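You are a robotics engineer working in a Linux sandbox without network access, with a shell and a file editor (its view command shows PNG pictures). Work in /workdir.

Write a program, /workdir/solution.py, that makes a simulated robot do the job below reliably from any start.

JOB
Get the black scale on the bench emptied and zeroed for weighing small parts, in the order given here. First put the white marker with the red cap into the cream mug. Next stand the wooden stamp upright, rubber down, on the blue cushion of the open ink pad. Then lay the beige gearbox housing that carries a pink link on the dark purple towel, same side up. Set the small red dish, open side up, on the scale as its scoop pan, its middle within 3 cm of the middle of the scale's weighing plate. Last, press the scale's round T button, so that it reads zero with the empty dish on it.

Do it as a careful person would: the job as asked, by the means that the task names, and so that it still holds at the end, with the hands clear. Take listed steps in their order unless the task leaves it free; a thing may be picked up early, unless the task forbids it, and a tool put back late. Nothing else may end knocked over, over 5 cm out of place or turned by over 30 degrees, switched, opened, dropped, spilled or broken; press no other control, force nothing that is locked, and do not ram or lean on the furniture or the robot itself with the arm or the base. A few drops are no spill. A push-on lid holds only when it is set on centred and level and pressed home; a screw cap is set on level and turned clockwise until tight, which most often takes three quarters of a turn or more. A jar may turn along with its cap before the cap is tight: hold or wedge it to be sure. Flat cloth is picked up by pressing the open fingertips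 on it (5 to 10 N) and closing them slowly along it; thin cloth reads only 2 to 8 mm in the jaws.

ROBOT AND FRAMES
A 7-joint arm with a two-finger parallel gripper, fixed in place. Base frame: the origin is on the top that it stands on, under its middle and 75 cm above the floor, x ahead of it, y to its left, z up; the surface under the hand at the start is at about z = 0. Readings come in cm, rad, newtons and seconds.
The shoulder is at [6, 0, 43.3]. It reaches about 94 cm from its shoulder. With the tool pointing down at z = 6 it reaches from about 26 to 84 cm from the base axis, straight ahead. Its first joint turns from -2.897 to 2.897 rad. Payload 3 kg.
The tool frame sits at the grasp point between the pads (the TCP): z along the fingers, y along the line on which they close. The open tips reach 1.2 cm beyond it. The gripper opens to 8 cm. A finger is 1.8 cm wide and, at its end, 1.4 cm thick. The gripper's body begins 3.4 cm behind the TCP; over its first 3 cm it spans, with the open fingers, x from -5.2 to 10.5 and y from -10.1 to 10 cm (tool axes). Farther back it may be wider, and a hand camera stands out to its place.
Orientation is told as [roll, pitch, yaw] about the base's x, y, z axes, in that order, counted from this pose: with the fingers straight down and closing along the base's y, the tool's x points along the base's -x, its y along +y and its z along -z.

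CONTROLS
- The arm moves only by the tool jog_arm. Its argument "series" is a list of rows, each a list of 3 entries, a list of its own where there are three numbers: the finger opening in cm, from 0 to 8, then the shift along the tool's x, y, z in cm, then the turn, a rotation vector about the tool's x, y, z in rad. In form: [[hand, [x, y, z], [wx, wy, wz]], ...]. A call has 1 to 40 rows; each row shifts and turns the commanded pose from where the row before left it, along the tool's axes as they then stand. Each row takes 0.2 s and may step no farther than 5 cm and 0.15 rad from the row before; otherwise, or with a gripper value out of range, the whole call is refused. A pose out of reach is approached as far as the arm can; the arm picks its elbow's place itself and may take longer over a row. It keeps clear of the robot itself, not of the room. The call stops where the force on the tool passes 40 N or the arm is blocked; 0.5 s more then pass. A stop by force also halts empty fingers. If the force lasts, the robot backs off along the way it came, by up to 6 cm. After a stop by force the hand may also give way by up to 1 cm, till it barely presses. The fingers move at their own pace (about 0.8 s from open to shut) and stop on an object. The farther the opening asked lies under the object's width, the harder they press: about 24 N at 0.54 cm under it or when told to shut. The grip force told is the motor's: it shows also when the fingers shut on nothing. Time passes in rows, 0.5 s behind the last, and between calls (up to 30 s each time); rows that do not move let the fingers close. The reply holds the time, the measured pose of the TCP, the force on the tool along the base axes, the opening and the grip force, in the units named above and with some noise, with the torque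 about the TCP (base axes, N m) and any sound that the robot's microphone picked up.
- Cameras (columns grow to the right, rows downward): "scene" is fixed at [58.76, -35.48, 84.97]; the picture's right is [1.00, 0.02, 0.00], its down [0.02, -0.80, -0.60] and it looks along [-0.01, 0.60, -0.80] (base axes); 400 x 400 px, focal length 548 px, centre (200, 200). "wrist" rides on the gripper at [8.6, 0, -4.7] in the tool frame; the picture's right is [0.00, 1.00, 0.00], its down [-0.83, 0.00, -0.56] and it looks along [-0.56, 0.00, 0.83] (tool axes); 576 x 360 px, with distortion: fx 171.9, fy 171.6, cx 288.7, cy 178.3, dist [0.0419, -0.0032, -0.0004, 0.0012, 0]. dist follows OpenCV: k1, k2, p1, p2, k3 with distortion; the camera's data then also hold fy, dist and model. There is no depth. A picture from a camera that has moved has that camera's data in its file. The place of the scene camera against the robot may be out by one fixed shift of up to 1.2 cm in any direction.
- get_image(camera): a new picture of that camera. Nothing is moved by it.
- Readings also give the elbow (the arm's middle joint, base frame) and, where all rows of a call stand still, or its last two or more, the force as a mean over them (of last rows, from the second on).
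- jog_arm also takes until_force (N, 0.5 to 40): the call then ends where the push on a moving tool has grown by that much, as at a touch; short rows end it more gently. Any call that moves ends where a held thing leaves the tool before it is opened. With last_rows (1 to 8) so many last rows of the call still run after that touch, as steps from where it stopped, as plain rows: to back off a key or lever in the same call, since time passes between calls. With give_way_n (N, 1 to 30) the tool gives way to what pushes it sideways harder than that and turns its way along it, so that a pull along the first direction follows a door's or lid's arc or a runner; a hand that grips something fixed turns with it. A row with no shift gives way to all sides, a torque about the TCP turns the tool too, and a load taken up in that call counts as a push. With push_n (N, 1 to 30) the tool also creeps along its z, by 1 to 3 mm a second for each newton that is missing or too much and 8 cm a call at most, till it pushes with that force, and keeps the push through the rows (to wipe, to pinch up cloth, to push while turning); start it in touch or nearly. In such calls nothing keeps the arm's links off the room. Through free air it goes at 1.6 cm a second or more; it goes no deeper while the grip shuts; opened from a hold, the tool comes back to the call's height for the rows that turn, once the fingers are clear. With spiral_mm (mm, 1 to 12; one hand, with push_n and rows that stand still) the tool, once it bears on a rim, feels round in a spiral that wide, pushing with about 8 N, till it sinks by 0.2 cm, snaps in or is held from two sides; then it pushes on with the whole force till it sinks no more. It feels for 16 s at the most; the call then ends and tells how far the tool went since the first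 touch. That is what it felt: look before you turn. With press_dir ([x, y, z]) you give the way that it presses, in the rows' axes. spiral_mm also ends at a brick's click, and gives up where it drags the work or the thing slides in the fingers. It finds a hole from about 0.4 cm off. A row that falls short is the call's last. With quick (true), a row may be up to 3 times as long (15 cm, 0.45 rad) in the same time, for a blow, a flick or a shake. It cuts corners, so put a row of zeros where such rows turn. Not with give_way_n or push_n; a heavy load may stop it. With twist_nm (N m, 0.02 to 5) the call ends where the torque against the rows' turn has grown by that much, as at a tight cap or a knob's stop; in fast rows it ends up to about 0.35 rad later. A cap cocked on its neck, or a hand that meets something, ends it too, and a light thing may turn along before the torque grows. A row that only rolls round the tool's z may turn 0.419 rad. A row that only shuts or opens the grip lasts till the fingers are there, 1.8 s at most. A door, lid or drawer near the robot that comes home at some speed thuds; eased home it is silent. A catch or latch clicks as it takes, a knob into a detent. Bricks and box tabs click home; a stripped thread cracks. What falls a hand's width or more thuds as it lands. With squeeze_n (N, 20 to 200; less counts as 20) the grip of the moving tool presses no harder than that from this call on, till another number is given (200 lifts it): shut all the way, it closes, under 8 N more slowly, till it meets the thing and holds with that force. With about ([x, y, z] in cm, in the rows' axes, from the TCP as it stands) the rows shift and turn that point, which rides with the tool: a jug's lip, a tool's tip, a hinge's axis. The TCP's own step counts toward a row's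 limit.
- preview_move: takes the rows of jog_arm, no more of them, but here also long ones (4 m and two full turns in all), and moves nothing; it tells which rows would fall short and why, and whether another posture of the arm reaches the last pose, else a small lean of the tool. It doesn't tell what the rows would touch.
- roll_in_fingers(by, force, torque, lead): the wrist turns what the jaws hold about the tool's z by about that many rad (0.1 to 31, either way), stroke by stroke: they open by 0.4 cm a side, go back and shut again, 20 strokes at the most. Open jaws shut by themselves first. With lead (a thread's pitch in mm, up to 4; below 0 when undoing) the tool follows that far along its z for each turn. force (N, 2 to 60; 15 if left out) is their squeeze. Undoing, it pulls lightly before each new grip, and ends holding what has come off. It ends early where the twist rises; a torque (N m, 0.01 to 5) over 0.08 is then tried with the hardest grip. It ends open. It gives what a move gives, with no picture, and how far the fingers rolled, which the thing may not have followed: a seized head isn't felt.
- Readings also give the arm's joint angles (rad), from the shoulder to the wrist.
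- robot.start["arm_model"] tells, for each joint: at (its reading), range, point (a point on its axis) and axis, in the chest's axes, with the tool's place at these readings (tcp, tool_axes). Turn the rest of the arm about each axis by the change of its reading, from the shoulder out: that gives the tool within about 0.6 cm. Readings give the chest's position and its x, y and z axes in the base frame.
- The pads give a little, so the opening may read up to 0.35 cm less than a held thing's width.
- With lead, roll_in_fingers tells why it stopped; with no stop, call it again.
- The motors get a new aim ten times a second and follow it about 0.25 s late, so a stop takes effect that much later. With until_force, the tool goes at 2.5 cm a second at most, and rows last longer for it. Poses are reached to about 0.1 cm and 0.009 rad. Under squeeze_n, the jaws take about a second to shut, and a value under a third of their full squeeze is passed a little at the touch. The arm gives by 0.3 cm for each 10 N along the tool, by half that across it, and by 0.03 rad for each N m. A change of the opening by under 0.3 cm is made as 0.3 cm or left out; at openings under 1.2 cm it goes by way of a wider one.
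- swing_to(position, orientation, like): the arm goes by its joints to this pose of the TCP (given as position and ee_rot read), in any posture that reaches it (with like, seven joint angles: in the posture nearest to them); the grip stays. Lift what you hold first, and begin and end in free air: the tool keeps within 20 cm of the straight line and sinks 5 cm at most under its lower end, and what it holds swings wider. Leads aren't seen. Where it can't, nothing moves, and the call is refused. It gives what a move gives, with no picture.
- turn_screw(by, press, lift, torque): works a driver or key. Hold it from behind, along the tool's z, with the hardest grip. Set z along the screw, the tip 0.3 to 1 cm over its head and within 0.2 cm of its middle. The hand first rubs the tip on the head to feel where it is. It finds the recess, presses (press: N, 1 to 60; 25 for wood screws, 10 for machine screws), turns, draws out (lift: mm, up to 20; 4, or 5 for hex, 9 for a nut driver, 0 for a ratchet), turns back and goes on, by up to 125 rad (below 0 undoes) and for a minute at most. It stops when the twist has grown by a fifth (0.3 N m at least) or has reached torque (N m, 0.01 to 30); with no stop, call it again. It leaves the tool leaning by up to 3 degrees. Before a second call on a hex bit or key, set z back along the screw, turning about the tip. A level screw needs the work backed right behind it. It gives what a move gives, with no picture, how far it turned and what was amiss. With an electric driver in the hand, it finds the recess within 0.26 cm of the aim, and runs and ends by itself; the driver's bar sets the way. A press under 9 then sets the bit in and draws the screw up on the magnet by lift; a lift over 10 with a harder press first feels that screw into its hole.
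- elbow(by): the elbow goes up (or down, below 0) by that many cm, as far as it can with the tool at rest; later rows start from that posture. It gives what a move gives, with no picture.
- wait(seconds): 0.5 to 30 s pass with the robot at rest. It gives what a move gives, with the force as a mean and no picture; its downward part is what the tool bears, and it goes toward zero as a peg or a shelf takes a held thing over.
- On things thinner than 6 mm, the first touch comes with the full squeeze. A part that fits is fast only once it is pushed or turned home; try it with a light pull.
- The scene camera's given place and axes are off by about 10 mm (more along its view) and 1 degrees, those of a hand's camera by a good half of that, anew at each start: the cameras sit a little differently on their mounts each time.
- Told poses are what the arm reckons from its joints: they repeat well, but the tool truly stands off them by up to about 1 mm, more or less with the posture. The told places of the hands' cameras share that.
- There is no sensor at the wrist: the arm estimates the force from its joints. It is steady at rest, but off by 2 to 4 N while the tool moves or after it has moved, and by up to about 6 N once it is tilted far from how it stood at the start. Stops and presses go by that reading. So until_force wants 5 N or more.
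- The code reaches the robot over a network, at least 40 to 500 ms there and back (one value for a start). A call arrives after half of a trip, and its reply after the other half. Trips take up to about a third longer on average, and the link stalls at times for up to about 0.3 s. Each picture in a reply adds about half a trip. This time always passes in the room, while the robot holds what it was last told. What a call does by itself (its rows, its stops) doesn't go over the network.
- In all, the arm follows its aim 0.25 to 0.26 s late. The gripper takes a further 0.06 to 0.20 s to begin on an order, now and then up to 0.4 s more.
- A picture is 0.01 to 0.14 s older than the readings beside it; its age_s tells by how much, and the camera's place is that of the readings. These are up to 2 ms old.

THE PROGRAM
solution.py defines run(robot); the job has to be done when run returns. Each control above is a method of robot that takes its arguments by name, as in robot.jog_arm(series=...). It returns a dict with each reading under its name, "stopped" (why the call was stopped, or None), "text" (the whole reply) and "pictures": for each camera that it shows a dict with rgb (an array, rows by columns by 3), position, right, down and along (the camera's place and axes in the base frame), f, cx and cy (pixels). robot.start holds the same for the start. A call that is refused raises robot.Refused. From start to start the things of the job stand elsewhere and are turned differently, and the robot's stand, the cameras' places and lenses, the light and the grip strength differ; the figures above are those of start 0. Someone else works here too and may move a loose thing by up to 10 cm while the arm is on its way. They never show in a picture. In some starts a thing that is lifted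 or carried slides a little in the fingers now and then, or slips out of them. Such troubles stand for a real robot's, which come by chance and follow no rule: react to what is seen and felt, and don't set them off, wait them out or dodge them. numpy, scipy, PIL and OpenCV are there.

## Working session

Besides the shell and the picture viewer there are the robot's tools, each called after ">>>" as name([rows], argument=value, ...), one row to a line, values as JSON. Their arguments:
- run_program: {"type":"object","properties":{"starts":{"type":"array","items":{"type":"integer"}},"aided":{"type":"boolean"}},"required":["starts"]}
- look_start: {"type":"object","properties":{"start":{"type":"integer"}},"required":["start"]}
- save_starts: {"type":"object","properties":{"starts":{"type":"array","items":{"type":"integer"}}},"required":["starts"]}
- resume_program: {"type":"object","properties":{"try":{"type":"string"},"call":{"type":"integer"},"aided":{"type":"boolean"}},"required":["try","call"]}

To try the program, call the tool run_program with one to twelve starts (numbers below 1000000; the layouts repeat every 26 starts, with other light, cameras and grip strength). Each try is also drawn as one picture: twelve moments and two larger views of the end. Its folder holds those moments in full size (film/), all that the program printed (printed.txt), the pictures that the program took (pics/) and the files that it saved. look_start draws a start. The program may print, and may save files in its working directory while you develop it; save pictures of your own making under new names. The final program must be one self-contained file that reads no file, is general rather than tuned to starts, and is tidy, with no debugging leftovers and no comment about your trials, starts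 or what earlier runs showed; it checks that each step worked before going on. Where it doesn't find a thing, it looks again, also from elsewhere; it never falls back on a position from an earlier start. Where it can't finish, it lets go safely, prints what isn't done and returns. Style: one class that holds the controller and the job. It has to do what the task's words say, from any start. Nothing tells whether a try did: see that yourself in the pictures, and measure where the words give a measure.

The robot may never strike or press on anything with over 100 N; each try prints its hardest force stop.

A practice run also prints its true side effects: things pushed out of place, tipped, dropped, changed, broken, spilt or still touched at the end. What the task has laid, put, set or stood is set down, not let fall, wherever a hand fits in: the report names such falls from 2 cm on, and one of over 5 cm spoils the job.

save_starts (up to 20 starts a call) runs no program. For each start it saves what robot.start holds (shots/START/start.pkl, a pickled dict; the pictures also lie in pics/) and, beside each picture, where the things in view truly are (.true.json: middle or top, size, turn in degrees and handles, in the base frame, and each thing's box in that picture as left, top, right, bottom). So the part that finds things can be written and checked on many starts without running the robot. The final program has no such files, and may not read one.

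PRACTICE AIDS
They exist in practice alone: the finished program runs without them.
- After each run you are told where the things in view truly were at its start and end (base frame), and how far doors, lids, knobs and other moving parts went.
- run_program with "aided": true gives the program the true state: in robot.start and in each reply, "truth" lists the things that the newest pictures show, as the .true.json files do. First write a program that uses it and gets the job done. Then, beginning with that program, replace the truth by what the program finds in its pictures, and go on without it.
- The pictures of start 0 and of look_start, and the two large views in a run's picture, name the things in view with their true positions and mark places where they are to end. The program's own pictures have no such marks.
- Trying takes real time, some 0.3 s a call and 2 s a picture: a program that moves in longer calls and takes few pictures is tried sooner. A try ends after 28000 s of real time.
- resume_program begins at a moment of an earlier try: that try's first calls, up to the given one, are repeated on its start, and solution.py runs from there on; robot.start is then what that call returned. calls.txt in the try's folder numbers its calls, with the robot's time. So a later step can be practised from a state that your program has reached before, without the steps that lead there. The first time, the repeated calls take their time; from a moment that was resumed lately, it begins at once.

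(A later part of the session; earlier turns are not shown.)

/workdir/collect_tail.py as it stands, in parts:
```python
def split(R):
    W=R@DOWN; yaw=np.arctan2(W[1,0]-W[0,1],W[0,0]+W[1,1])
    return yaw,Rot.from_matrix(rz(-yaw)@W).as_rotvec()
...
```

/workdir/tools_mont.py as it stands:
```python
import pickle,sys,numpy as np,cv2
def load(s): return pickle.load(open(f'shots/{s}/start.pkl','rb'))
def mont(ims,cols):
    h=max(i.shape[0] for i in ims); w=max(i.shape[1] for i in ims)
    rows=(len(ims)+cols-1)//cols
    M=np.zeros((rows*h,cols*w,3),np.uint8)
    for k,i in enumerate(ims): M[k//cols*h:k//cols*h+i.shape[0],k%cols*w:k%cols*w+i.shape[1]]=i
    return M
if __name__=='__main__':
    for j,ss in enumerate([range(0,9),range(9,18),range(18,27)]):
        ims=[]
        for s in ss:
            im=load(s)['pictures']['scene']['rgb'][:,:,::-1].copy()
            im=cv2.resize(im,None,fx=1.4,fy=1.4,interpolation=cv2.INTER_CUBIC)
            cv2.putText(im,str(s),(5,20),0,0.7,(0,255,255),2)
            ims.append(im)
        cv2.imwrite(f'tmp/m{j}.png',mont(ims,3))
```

View /workdir/tmp/e1.png

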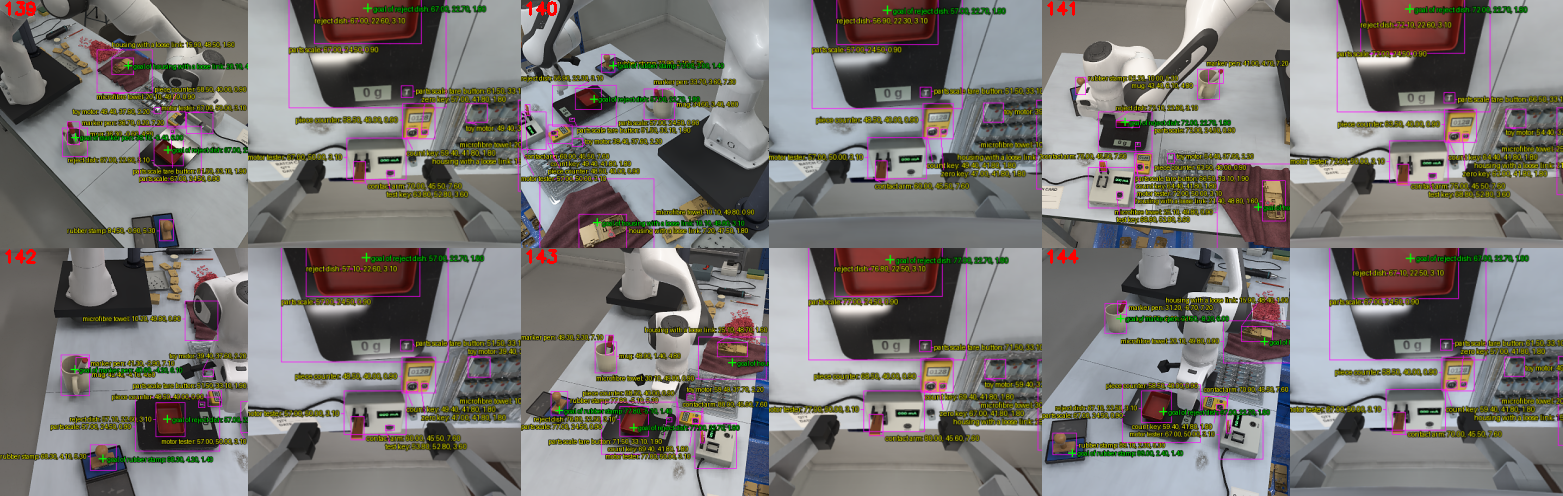

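View /workdir/tmp/e2.png

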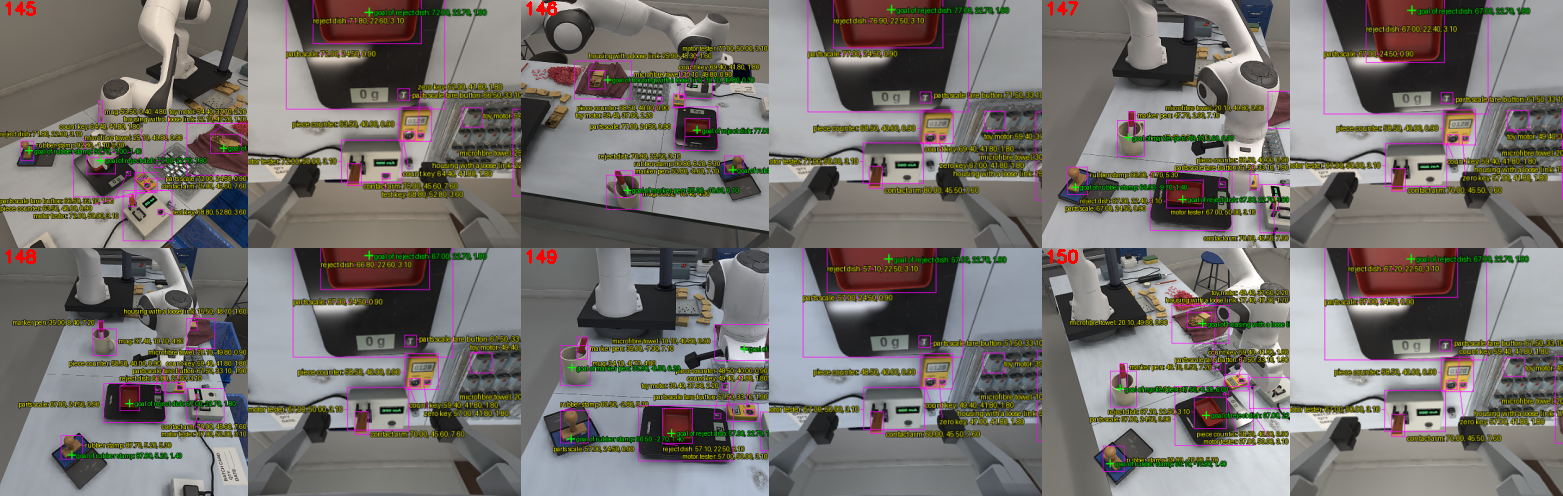

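View /workdir/runs/017_start145/film.png

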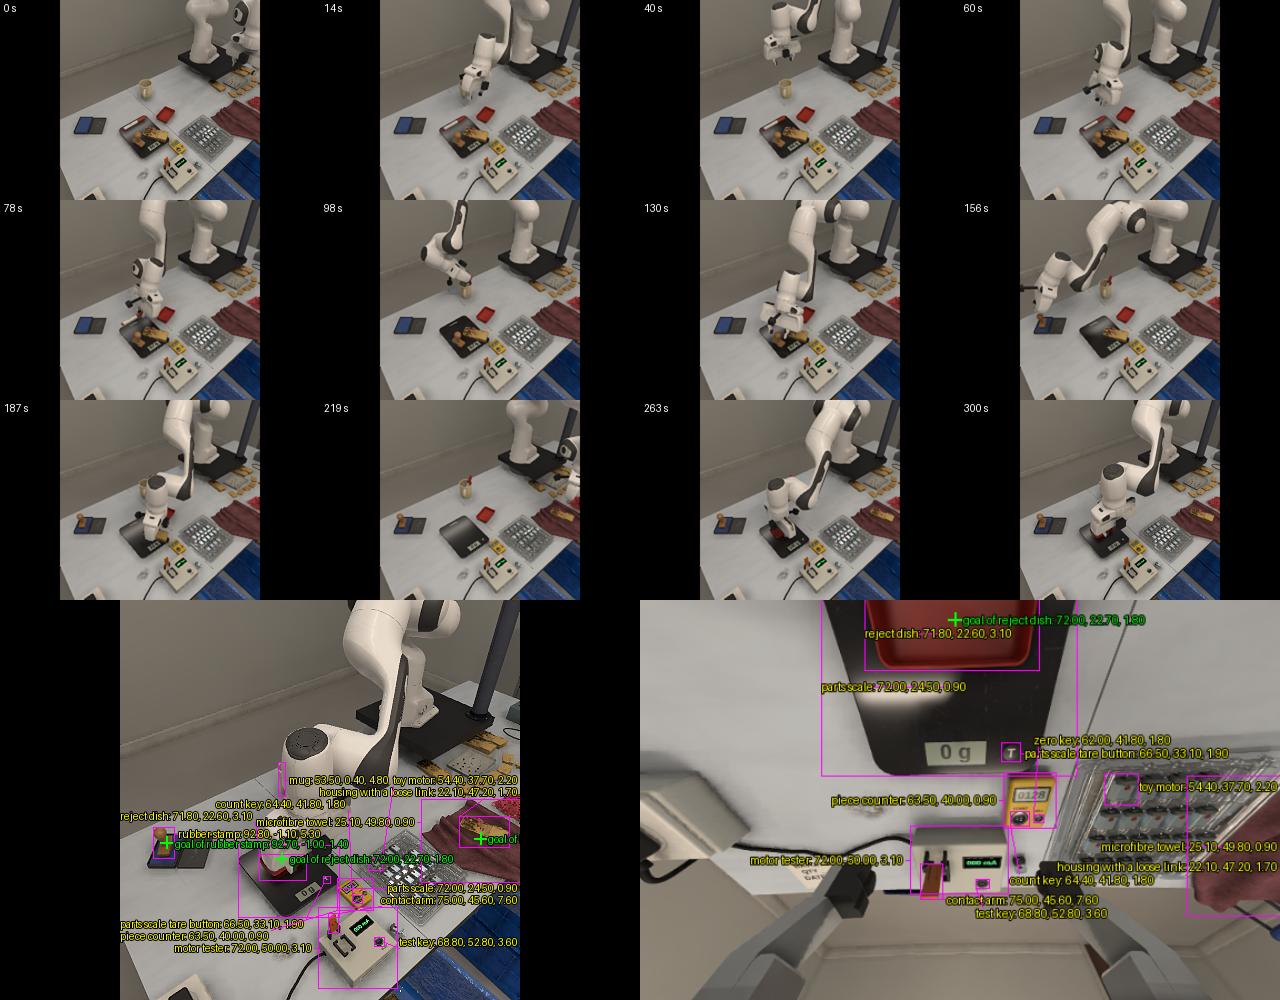

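View /workdir/runs/017_start142/film.png

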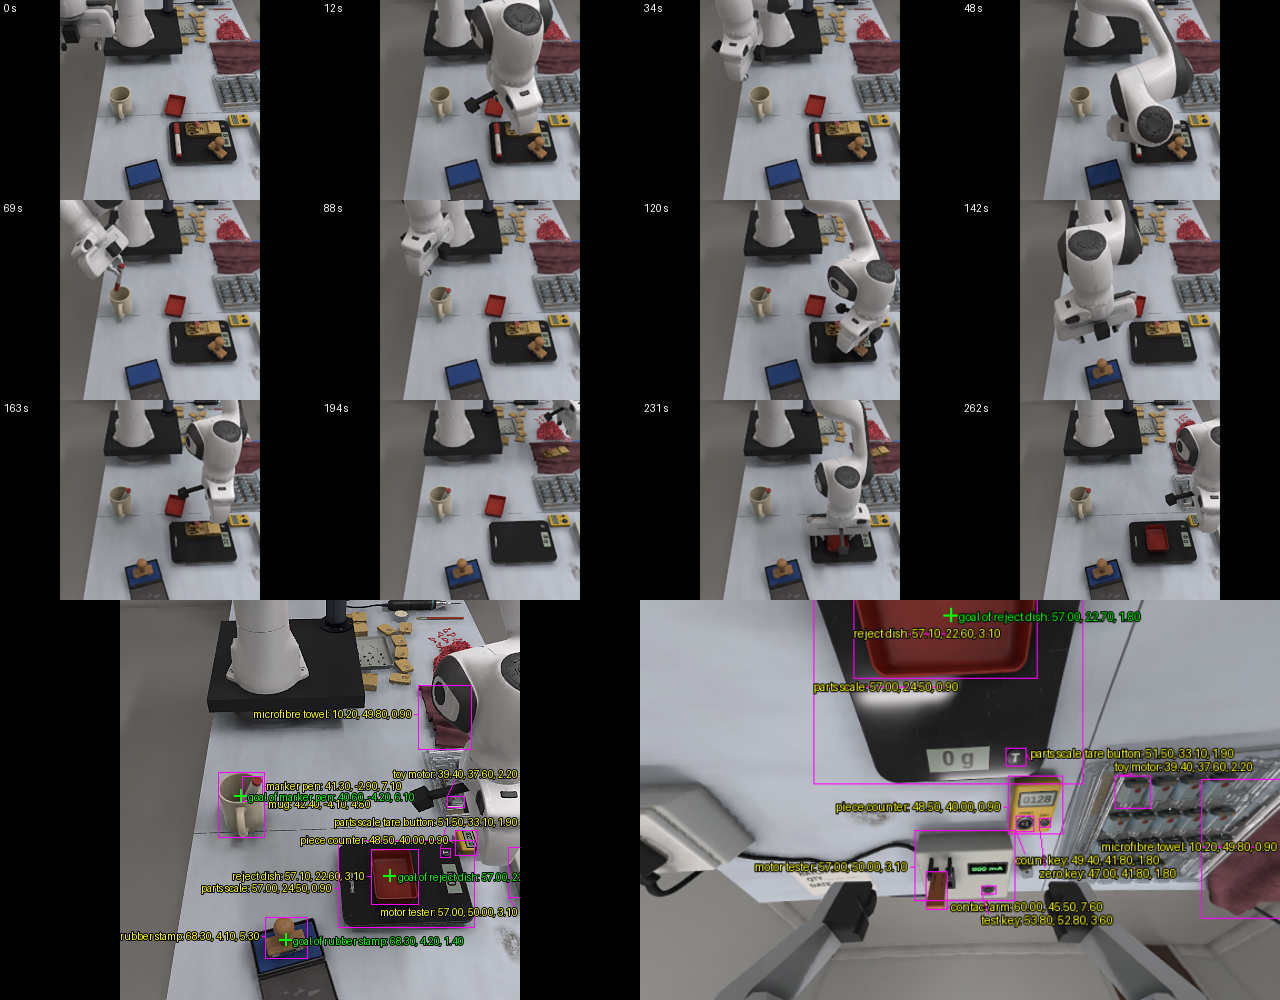

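```bash
cd /workdir && cat show.py | head -20; cut -c1-170 runs/017_start144/calls.txt | sed -n 85,135p; for s in 140 143 148 150; do echo == $s; ls runs/017_start$s/pics | grep png | tail -14 | tr '\n' ' '; done
```

```text
"show.py rundir pic pic ... : overlay the program's belief"
from off import *
o,J,view,truth=replay(sys.argv[1]);ims=[]
for k in map(int,sys.argv[2:]):
    v=view(k);th=[(n,p) for n,p in J.things.items() if n!=J.held]+([(J.held,J.tool@J.in_hand)] if J.held else [])
    im=draw(J,v,th,0.5 if v.camera=='wrist' else 0.45)
    im=cv2.copyMakeBorder(im,0,360-im.shape[0],0,576-im.shape[1],0)
    cv2.putText(im,'%d %s'%(k,o['log'][k]['tag'][-50:]),(3,14),0,0.45,(0,255,255),1);ims.append(im)
cv2.imwrite('tmp/a.png',mont(ims,2))
85 167.1 s jog_arm
86 167.2 s get_image
87 171.0 s jog_arm
88 171.1 s get_image
89 175.6 s jog_arm
90 175.7 s get_image
91 178.1 s jog_arm
92 178.2 s get_image
93 180.2 s jog_arm
94 182.2 s jog_arm
95 185.2 s jog_arm
96 186.7 s jog_arm
97 186.8 s get_image
98 188.7 s jog_arm
99 190.8 s jog_arm
100 192.5 s jog_arm
101 194.7 s jog_arm
102 196.3 s jog_arm
103 198.0 s jog_arm
104 199.6 s jog_arm
105 199.7 s get_image
106 203.6 s jog_arm
107 203.7 s get_image
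108 208.1 s jog_arm
109 208.2 s get_image
110 210.7 s jog_arm
111 210.8 s get_image
112 212.8 s jog_arm
113 214.8 s jog_arm
114 217.7 s jog_arm
115 219.3 s jog_arm
116 219.4 s get_image
117 221.3 s jog_arm
118 223.2 s jog_arm
119 228.6 s jog_arm
120 228.7 s get_image
121 230.6 s jog_arm
122 230.7 s get_image
123 232.6 s jog_arm
124 235.4 s jog_arm
125 236.8 s jog_arm
126 239.0 s jog_arm
127 240.8 s jog_arm
128 242.5 s jog_arm
129 244.1 s jog_arm
130 244.2 s get_image
131 248.0 s jog_arm
132 248.1 s get_image
133 253.1 s jog_arm
134 253.2 s get_image
135 255.6 s jog_arm
== 140
145_wrist.png 148_wrist.png 150_wrist.png 153_wrist.png 159_wrist.png 162_wrist.png 164_wrist.png 166_wrist.png 172_wrist.png 176_wrist.png 185_wrist.png 187_wrist.png 190_wrist.png 197_wrist.png == 143
131_wrist.png 133_wrist.png 136_wrist.png 138_wrist.png 141_wrist.png 143_wrist.png 146_wrist.png 148_wrist.png 153_wrist.png 158_wrist.png 168_wrist.png 170_wrist.png 173_wrist.png 181_wrist.png == 148
130_wrist.png 133_wrist.png 135_wrist.png 137_wrist.png 144_wrist.png 146_wrist.png 149_wrist.png 151_wrist.png 156_wrist.png 161_wrist.png 171_wrist.png 173_wrist.png 176_wrist.png 184_wrist.png == 150
132_wrist.png 134_wrist.png 137_wrist.png 139_wrist.png 146_wrist.png 148_wrist.png 150_wrist.png 152_wrist.png 158_wrist.png 163_wrist.png 173_wrist.png 175_wrist.png 177_wrist.png 185_wrist.png 
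```

View /workdir/runs/017_start144/film.png

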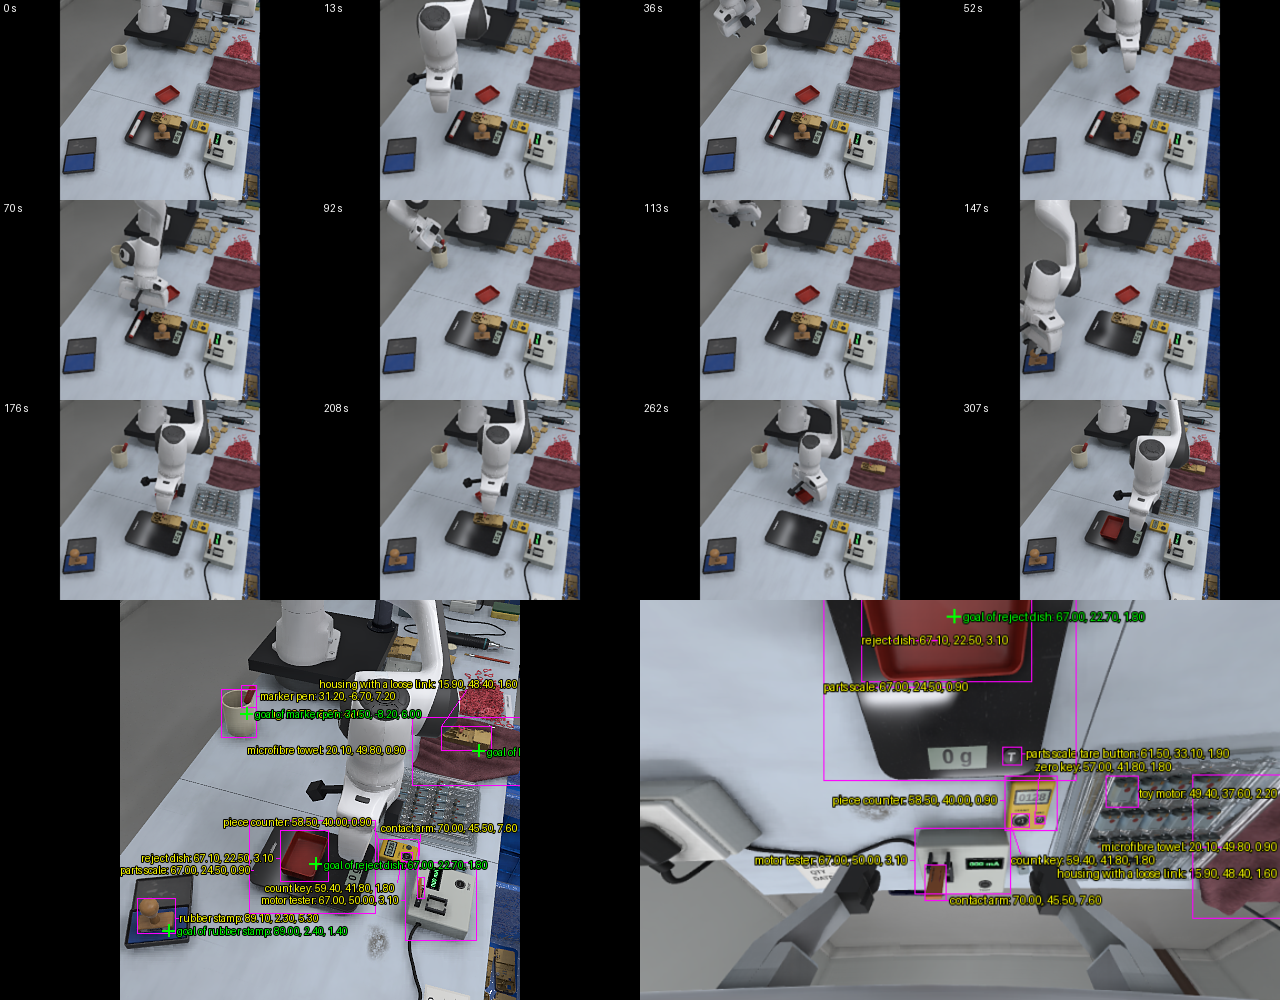

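```bash
cd /workdir && python3 - <<'E'
import json,glob,cv2,numpy as np
from tools_mont import mont
def crop(d,p,half=13,size=260):
    "latest wrist picture that looks at p from close by"
    best=None
    for f in sorted(glob.glob(d+'/pics/*_wrist.json')):
        c=json.load(open(f));R=np.array([c['right'],c['down'],c['along']]);l=R@(np.array(p)-c['position'])
        if l[2]>0 and np.linalg.norm(l)<36 and np.hypot(l[0],l[1])/l[2]<0.4: best=(f,c,l)
    f,c,l=best;im=cv2.imread(f[:-4]+'png');u,v=c['f']*l[:2]/l[2]+(c['cx'],c['cy']);h=int(c['f']*half/l[2])
    o=cv2.resize(cv2.getRectSubPix(im,(2*h,2*h),(u,v)),(size,size),interpolation=cv2.INTER_CUBIC)
    cv2.putText(o,d[-3:]+' '+f.split('/')[-1][:3],(3,14),0,0.5,(0,255,255),2);return o
H={139:(15.9,48.5),140:(7.2,47.5),141:(21.4,48.8),142:(6,49),143:(25.1,48.7),144:(15.9,48.4),145:(22.1,47.2),146:(25.9,48.3),147:(15.5,48.7),148:(15.5,48.7),149:(5.6,49),150:(17.4,47.3)}
cv2.imwrite('tmp/h.png',mont([crop('runs/017_start%d'%s,(*p,1.6)) for s,p in H.items()],6))
ims=[]
for s,ks in {140:(153,159,162,166),143:(138,141,143,148),148:(135,137,144,149),150:(137,139,146,150)}.items():
    for k in ks:
        im=cv2.resize(cv2.imread('runs/017_start%d/pics/%03d_wrist.png'%(s,k)),None,fx=.66,fy=.66,interpolation=cv2.INTER_AREA)
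        c=json.load(open('runs/017_start%d/pics/%03d_wrist.json'%(s,k)))
        cv2.putText(im,'%d %d z%.0f'%(s,k,c['position'][2]),(3,14),0,0.5,(0,255,255),2);ims.append(im)
cv2.imwrite('tmp/d.png',mont(ims,4))
# dish position on the bench from each wrist picture (red blob on z=1.3 plane near start place)
D={140:(21.1,26.6),143:(53.1,22.8),148:(31.3,24.1),150:(28.9,24.2)}
for s,p in D.items():
    out=[]
    for f in sorted(glob.glob('runs/017_start%d/pics/*_wrist.json'%s))[-16:-5]:
        c=json.load(open(f));R=np.array([c['right'],c['down'],c['along']]);im=cv2.imread(f[:-4]+'png')
        x,y=np.meshgrid(np.arange(-17,17,.2)+p[0],np.arange(-14,12,.2)+p[1]);P=np.stack([x,y,np.full_like(x,1.5)],-1)
        l=(P-c['position'])@R.T;n=l[...,:2]/np.maximum(l[...,2:],1e-3);r2=(n**2).sum(-1,keepdims=True);n=n*(1+c['dist'][0]*r2+c['dist'][1]*np.minimum(r2,5)**2)
        uv=(n*c['f']+(c['cx'],c['cy'])).astype(np.float32);o=cv2.remap(im,uv[...,0],uv[...,1],1).astype(float)
        m=((o[...,2]>1.9*o[...,1])&(o[...,2]>1.9*o[...,0])&(o[...,2]>50)).astype(np.uint8)
        N,_,st,ce=cv2.connectedComponentsWithStats(m)
        if N>1:
            i=1+st[1:,4].argmax()
            if st[i,4]>900: out.append('%s:(%.1f,%.1f)'%(f.split('/')[-1][:3],x[0,0]+.2*ce[i,0],y[0,0]+.2*ce[i,1]))
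    print(s,p,' '.join(out))
E
```

```text
140 (21.1, 26.6) 150:(20.8,26.6) 153:(14.5,28.2) 159:(15.0,28.1) 162:(15.5,28.1) 164:(15.3,28.6) 166:(14.8,27.3) 172:(14.3,27.4)
143 (53.1, 22.8) 136:(53.2,23.2) 138:(42.5,18.3) 141:(42.9,20.4) 143:(44.6,20.4) 146:(43.7,19.4) 148:(44.0,18.9) 153:(44.4,19.1)
148 (31.3, 24.1) 135:(30.5,24.5) 137:(21.9,26.7) 144:(22.8,27.1) 146:(23.8,26.3) 149:(23.1,27.2) 151:(23.3,28.8)
150 (28.9, 24.2) 134:(29.0,23.5) 137:(29.6,25.2) 139:(22.8,27.8) 146:(23.1,26.9) 148:(22.6,27.2) 150:(22.2,26.5) 152:(21.8,25.8) 158:(21.8,25.6)
```

View /workdir/tmp/h.png

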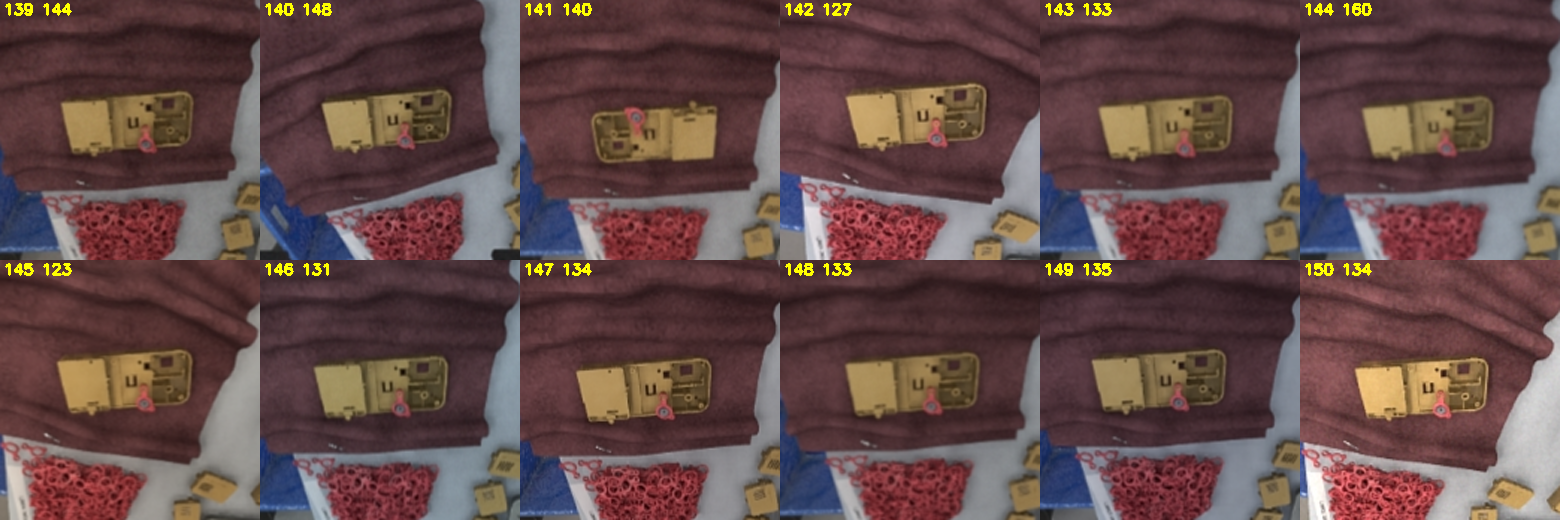

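```bash
cd /workdir && python3 - <<'E'
import json,numpy as np
for s,ks in {140:(150,153),143:(136,138),148:(135,137),150:(137,139)}.items():
    out=[]
    for k in ks:
        c=json.load(open('runs/017_start%d/pics/%03d_wrist.json'%(s,k)))
        Rc=np.array([c['right'],c['down'],c['along']]).T
        Rt=np.array([[0,1,0],[-.83,0,-.56],[-.56,0,.83]]).T
        R=Rc@np.linalg.inv(Rt);tcp=np.array(c['position'])-R@np.array([8.6,0,-4.7])
        out.append((k,np.round(tcp,1).tolist(),'tips z %.1f'%(tcp+1.2*R[:,2])[2]))
    print(s,out)
E
cmp solution.py runs/017_start150/solution.py && echo same-as-run; grep -nE "open\(|pickle|truth|import os|imwrite|np\.load" solution.py; awk 'length>120' solution.py | wc -l
```

```text
140 [(150, [21.1, 26.7, 15.2], 'tips z 14.0'), (153, [21.1, 26.8, 5.3], 'tips z 4.1')]
143 [(136, [53.1, 22.6, 15.2], 'tips z 14.0'), (138, [53.2, 22.7, 5.4], 'tips z 4.2')]
148 [(135, [31.1, 24.3, 15.3], 'tips z 14.1'), (137, [31.2, 24.2, 5.4], 'tips z 4.2')]
150 [(137, [28.8, 24.3, 15.3], 'tips z 14.1'), (139, [28.9, 24.3, 5.3], 'tips z 4.1')]
same-as-run
0
```

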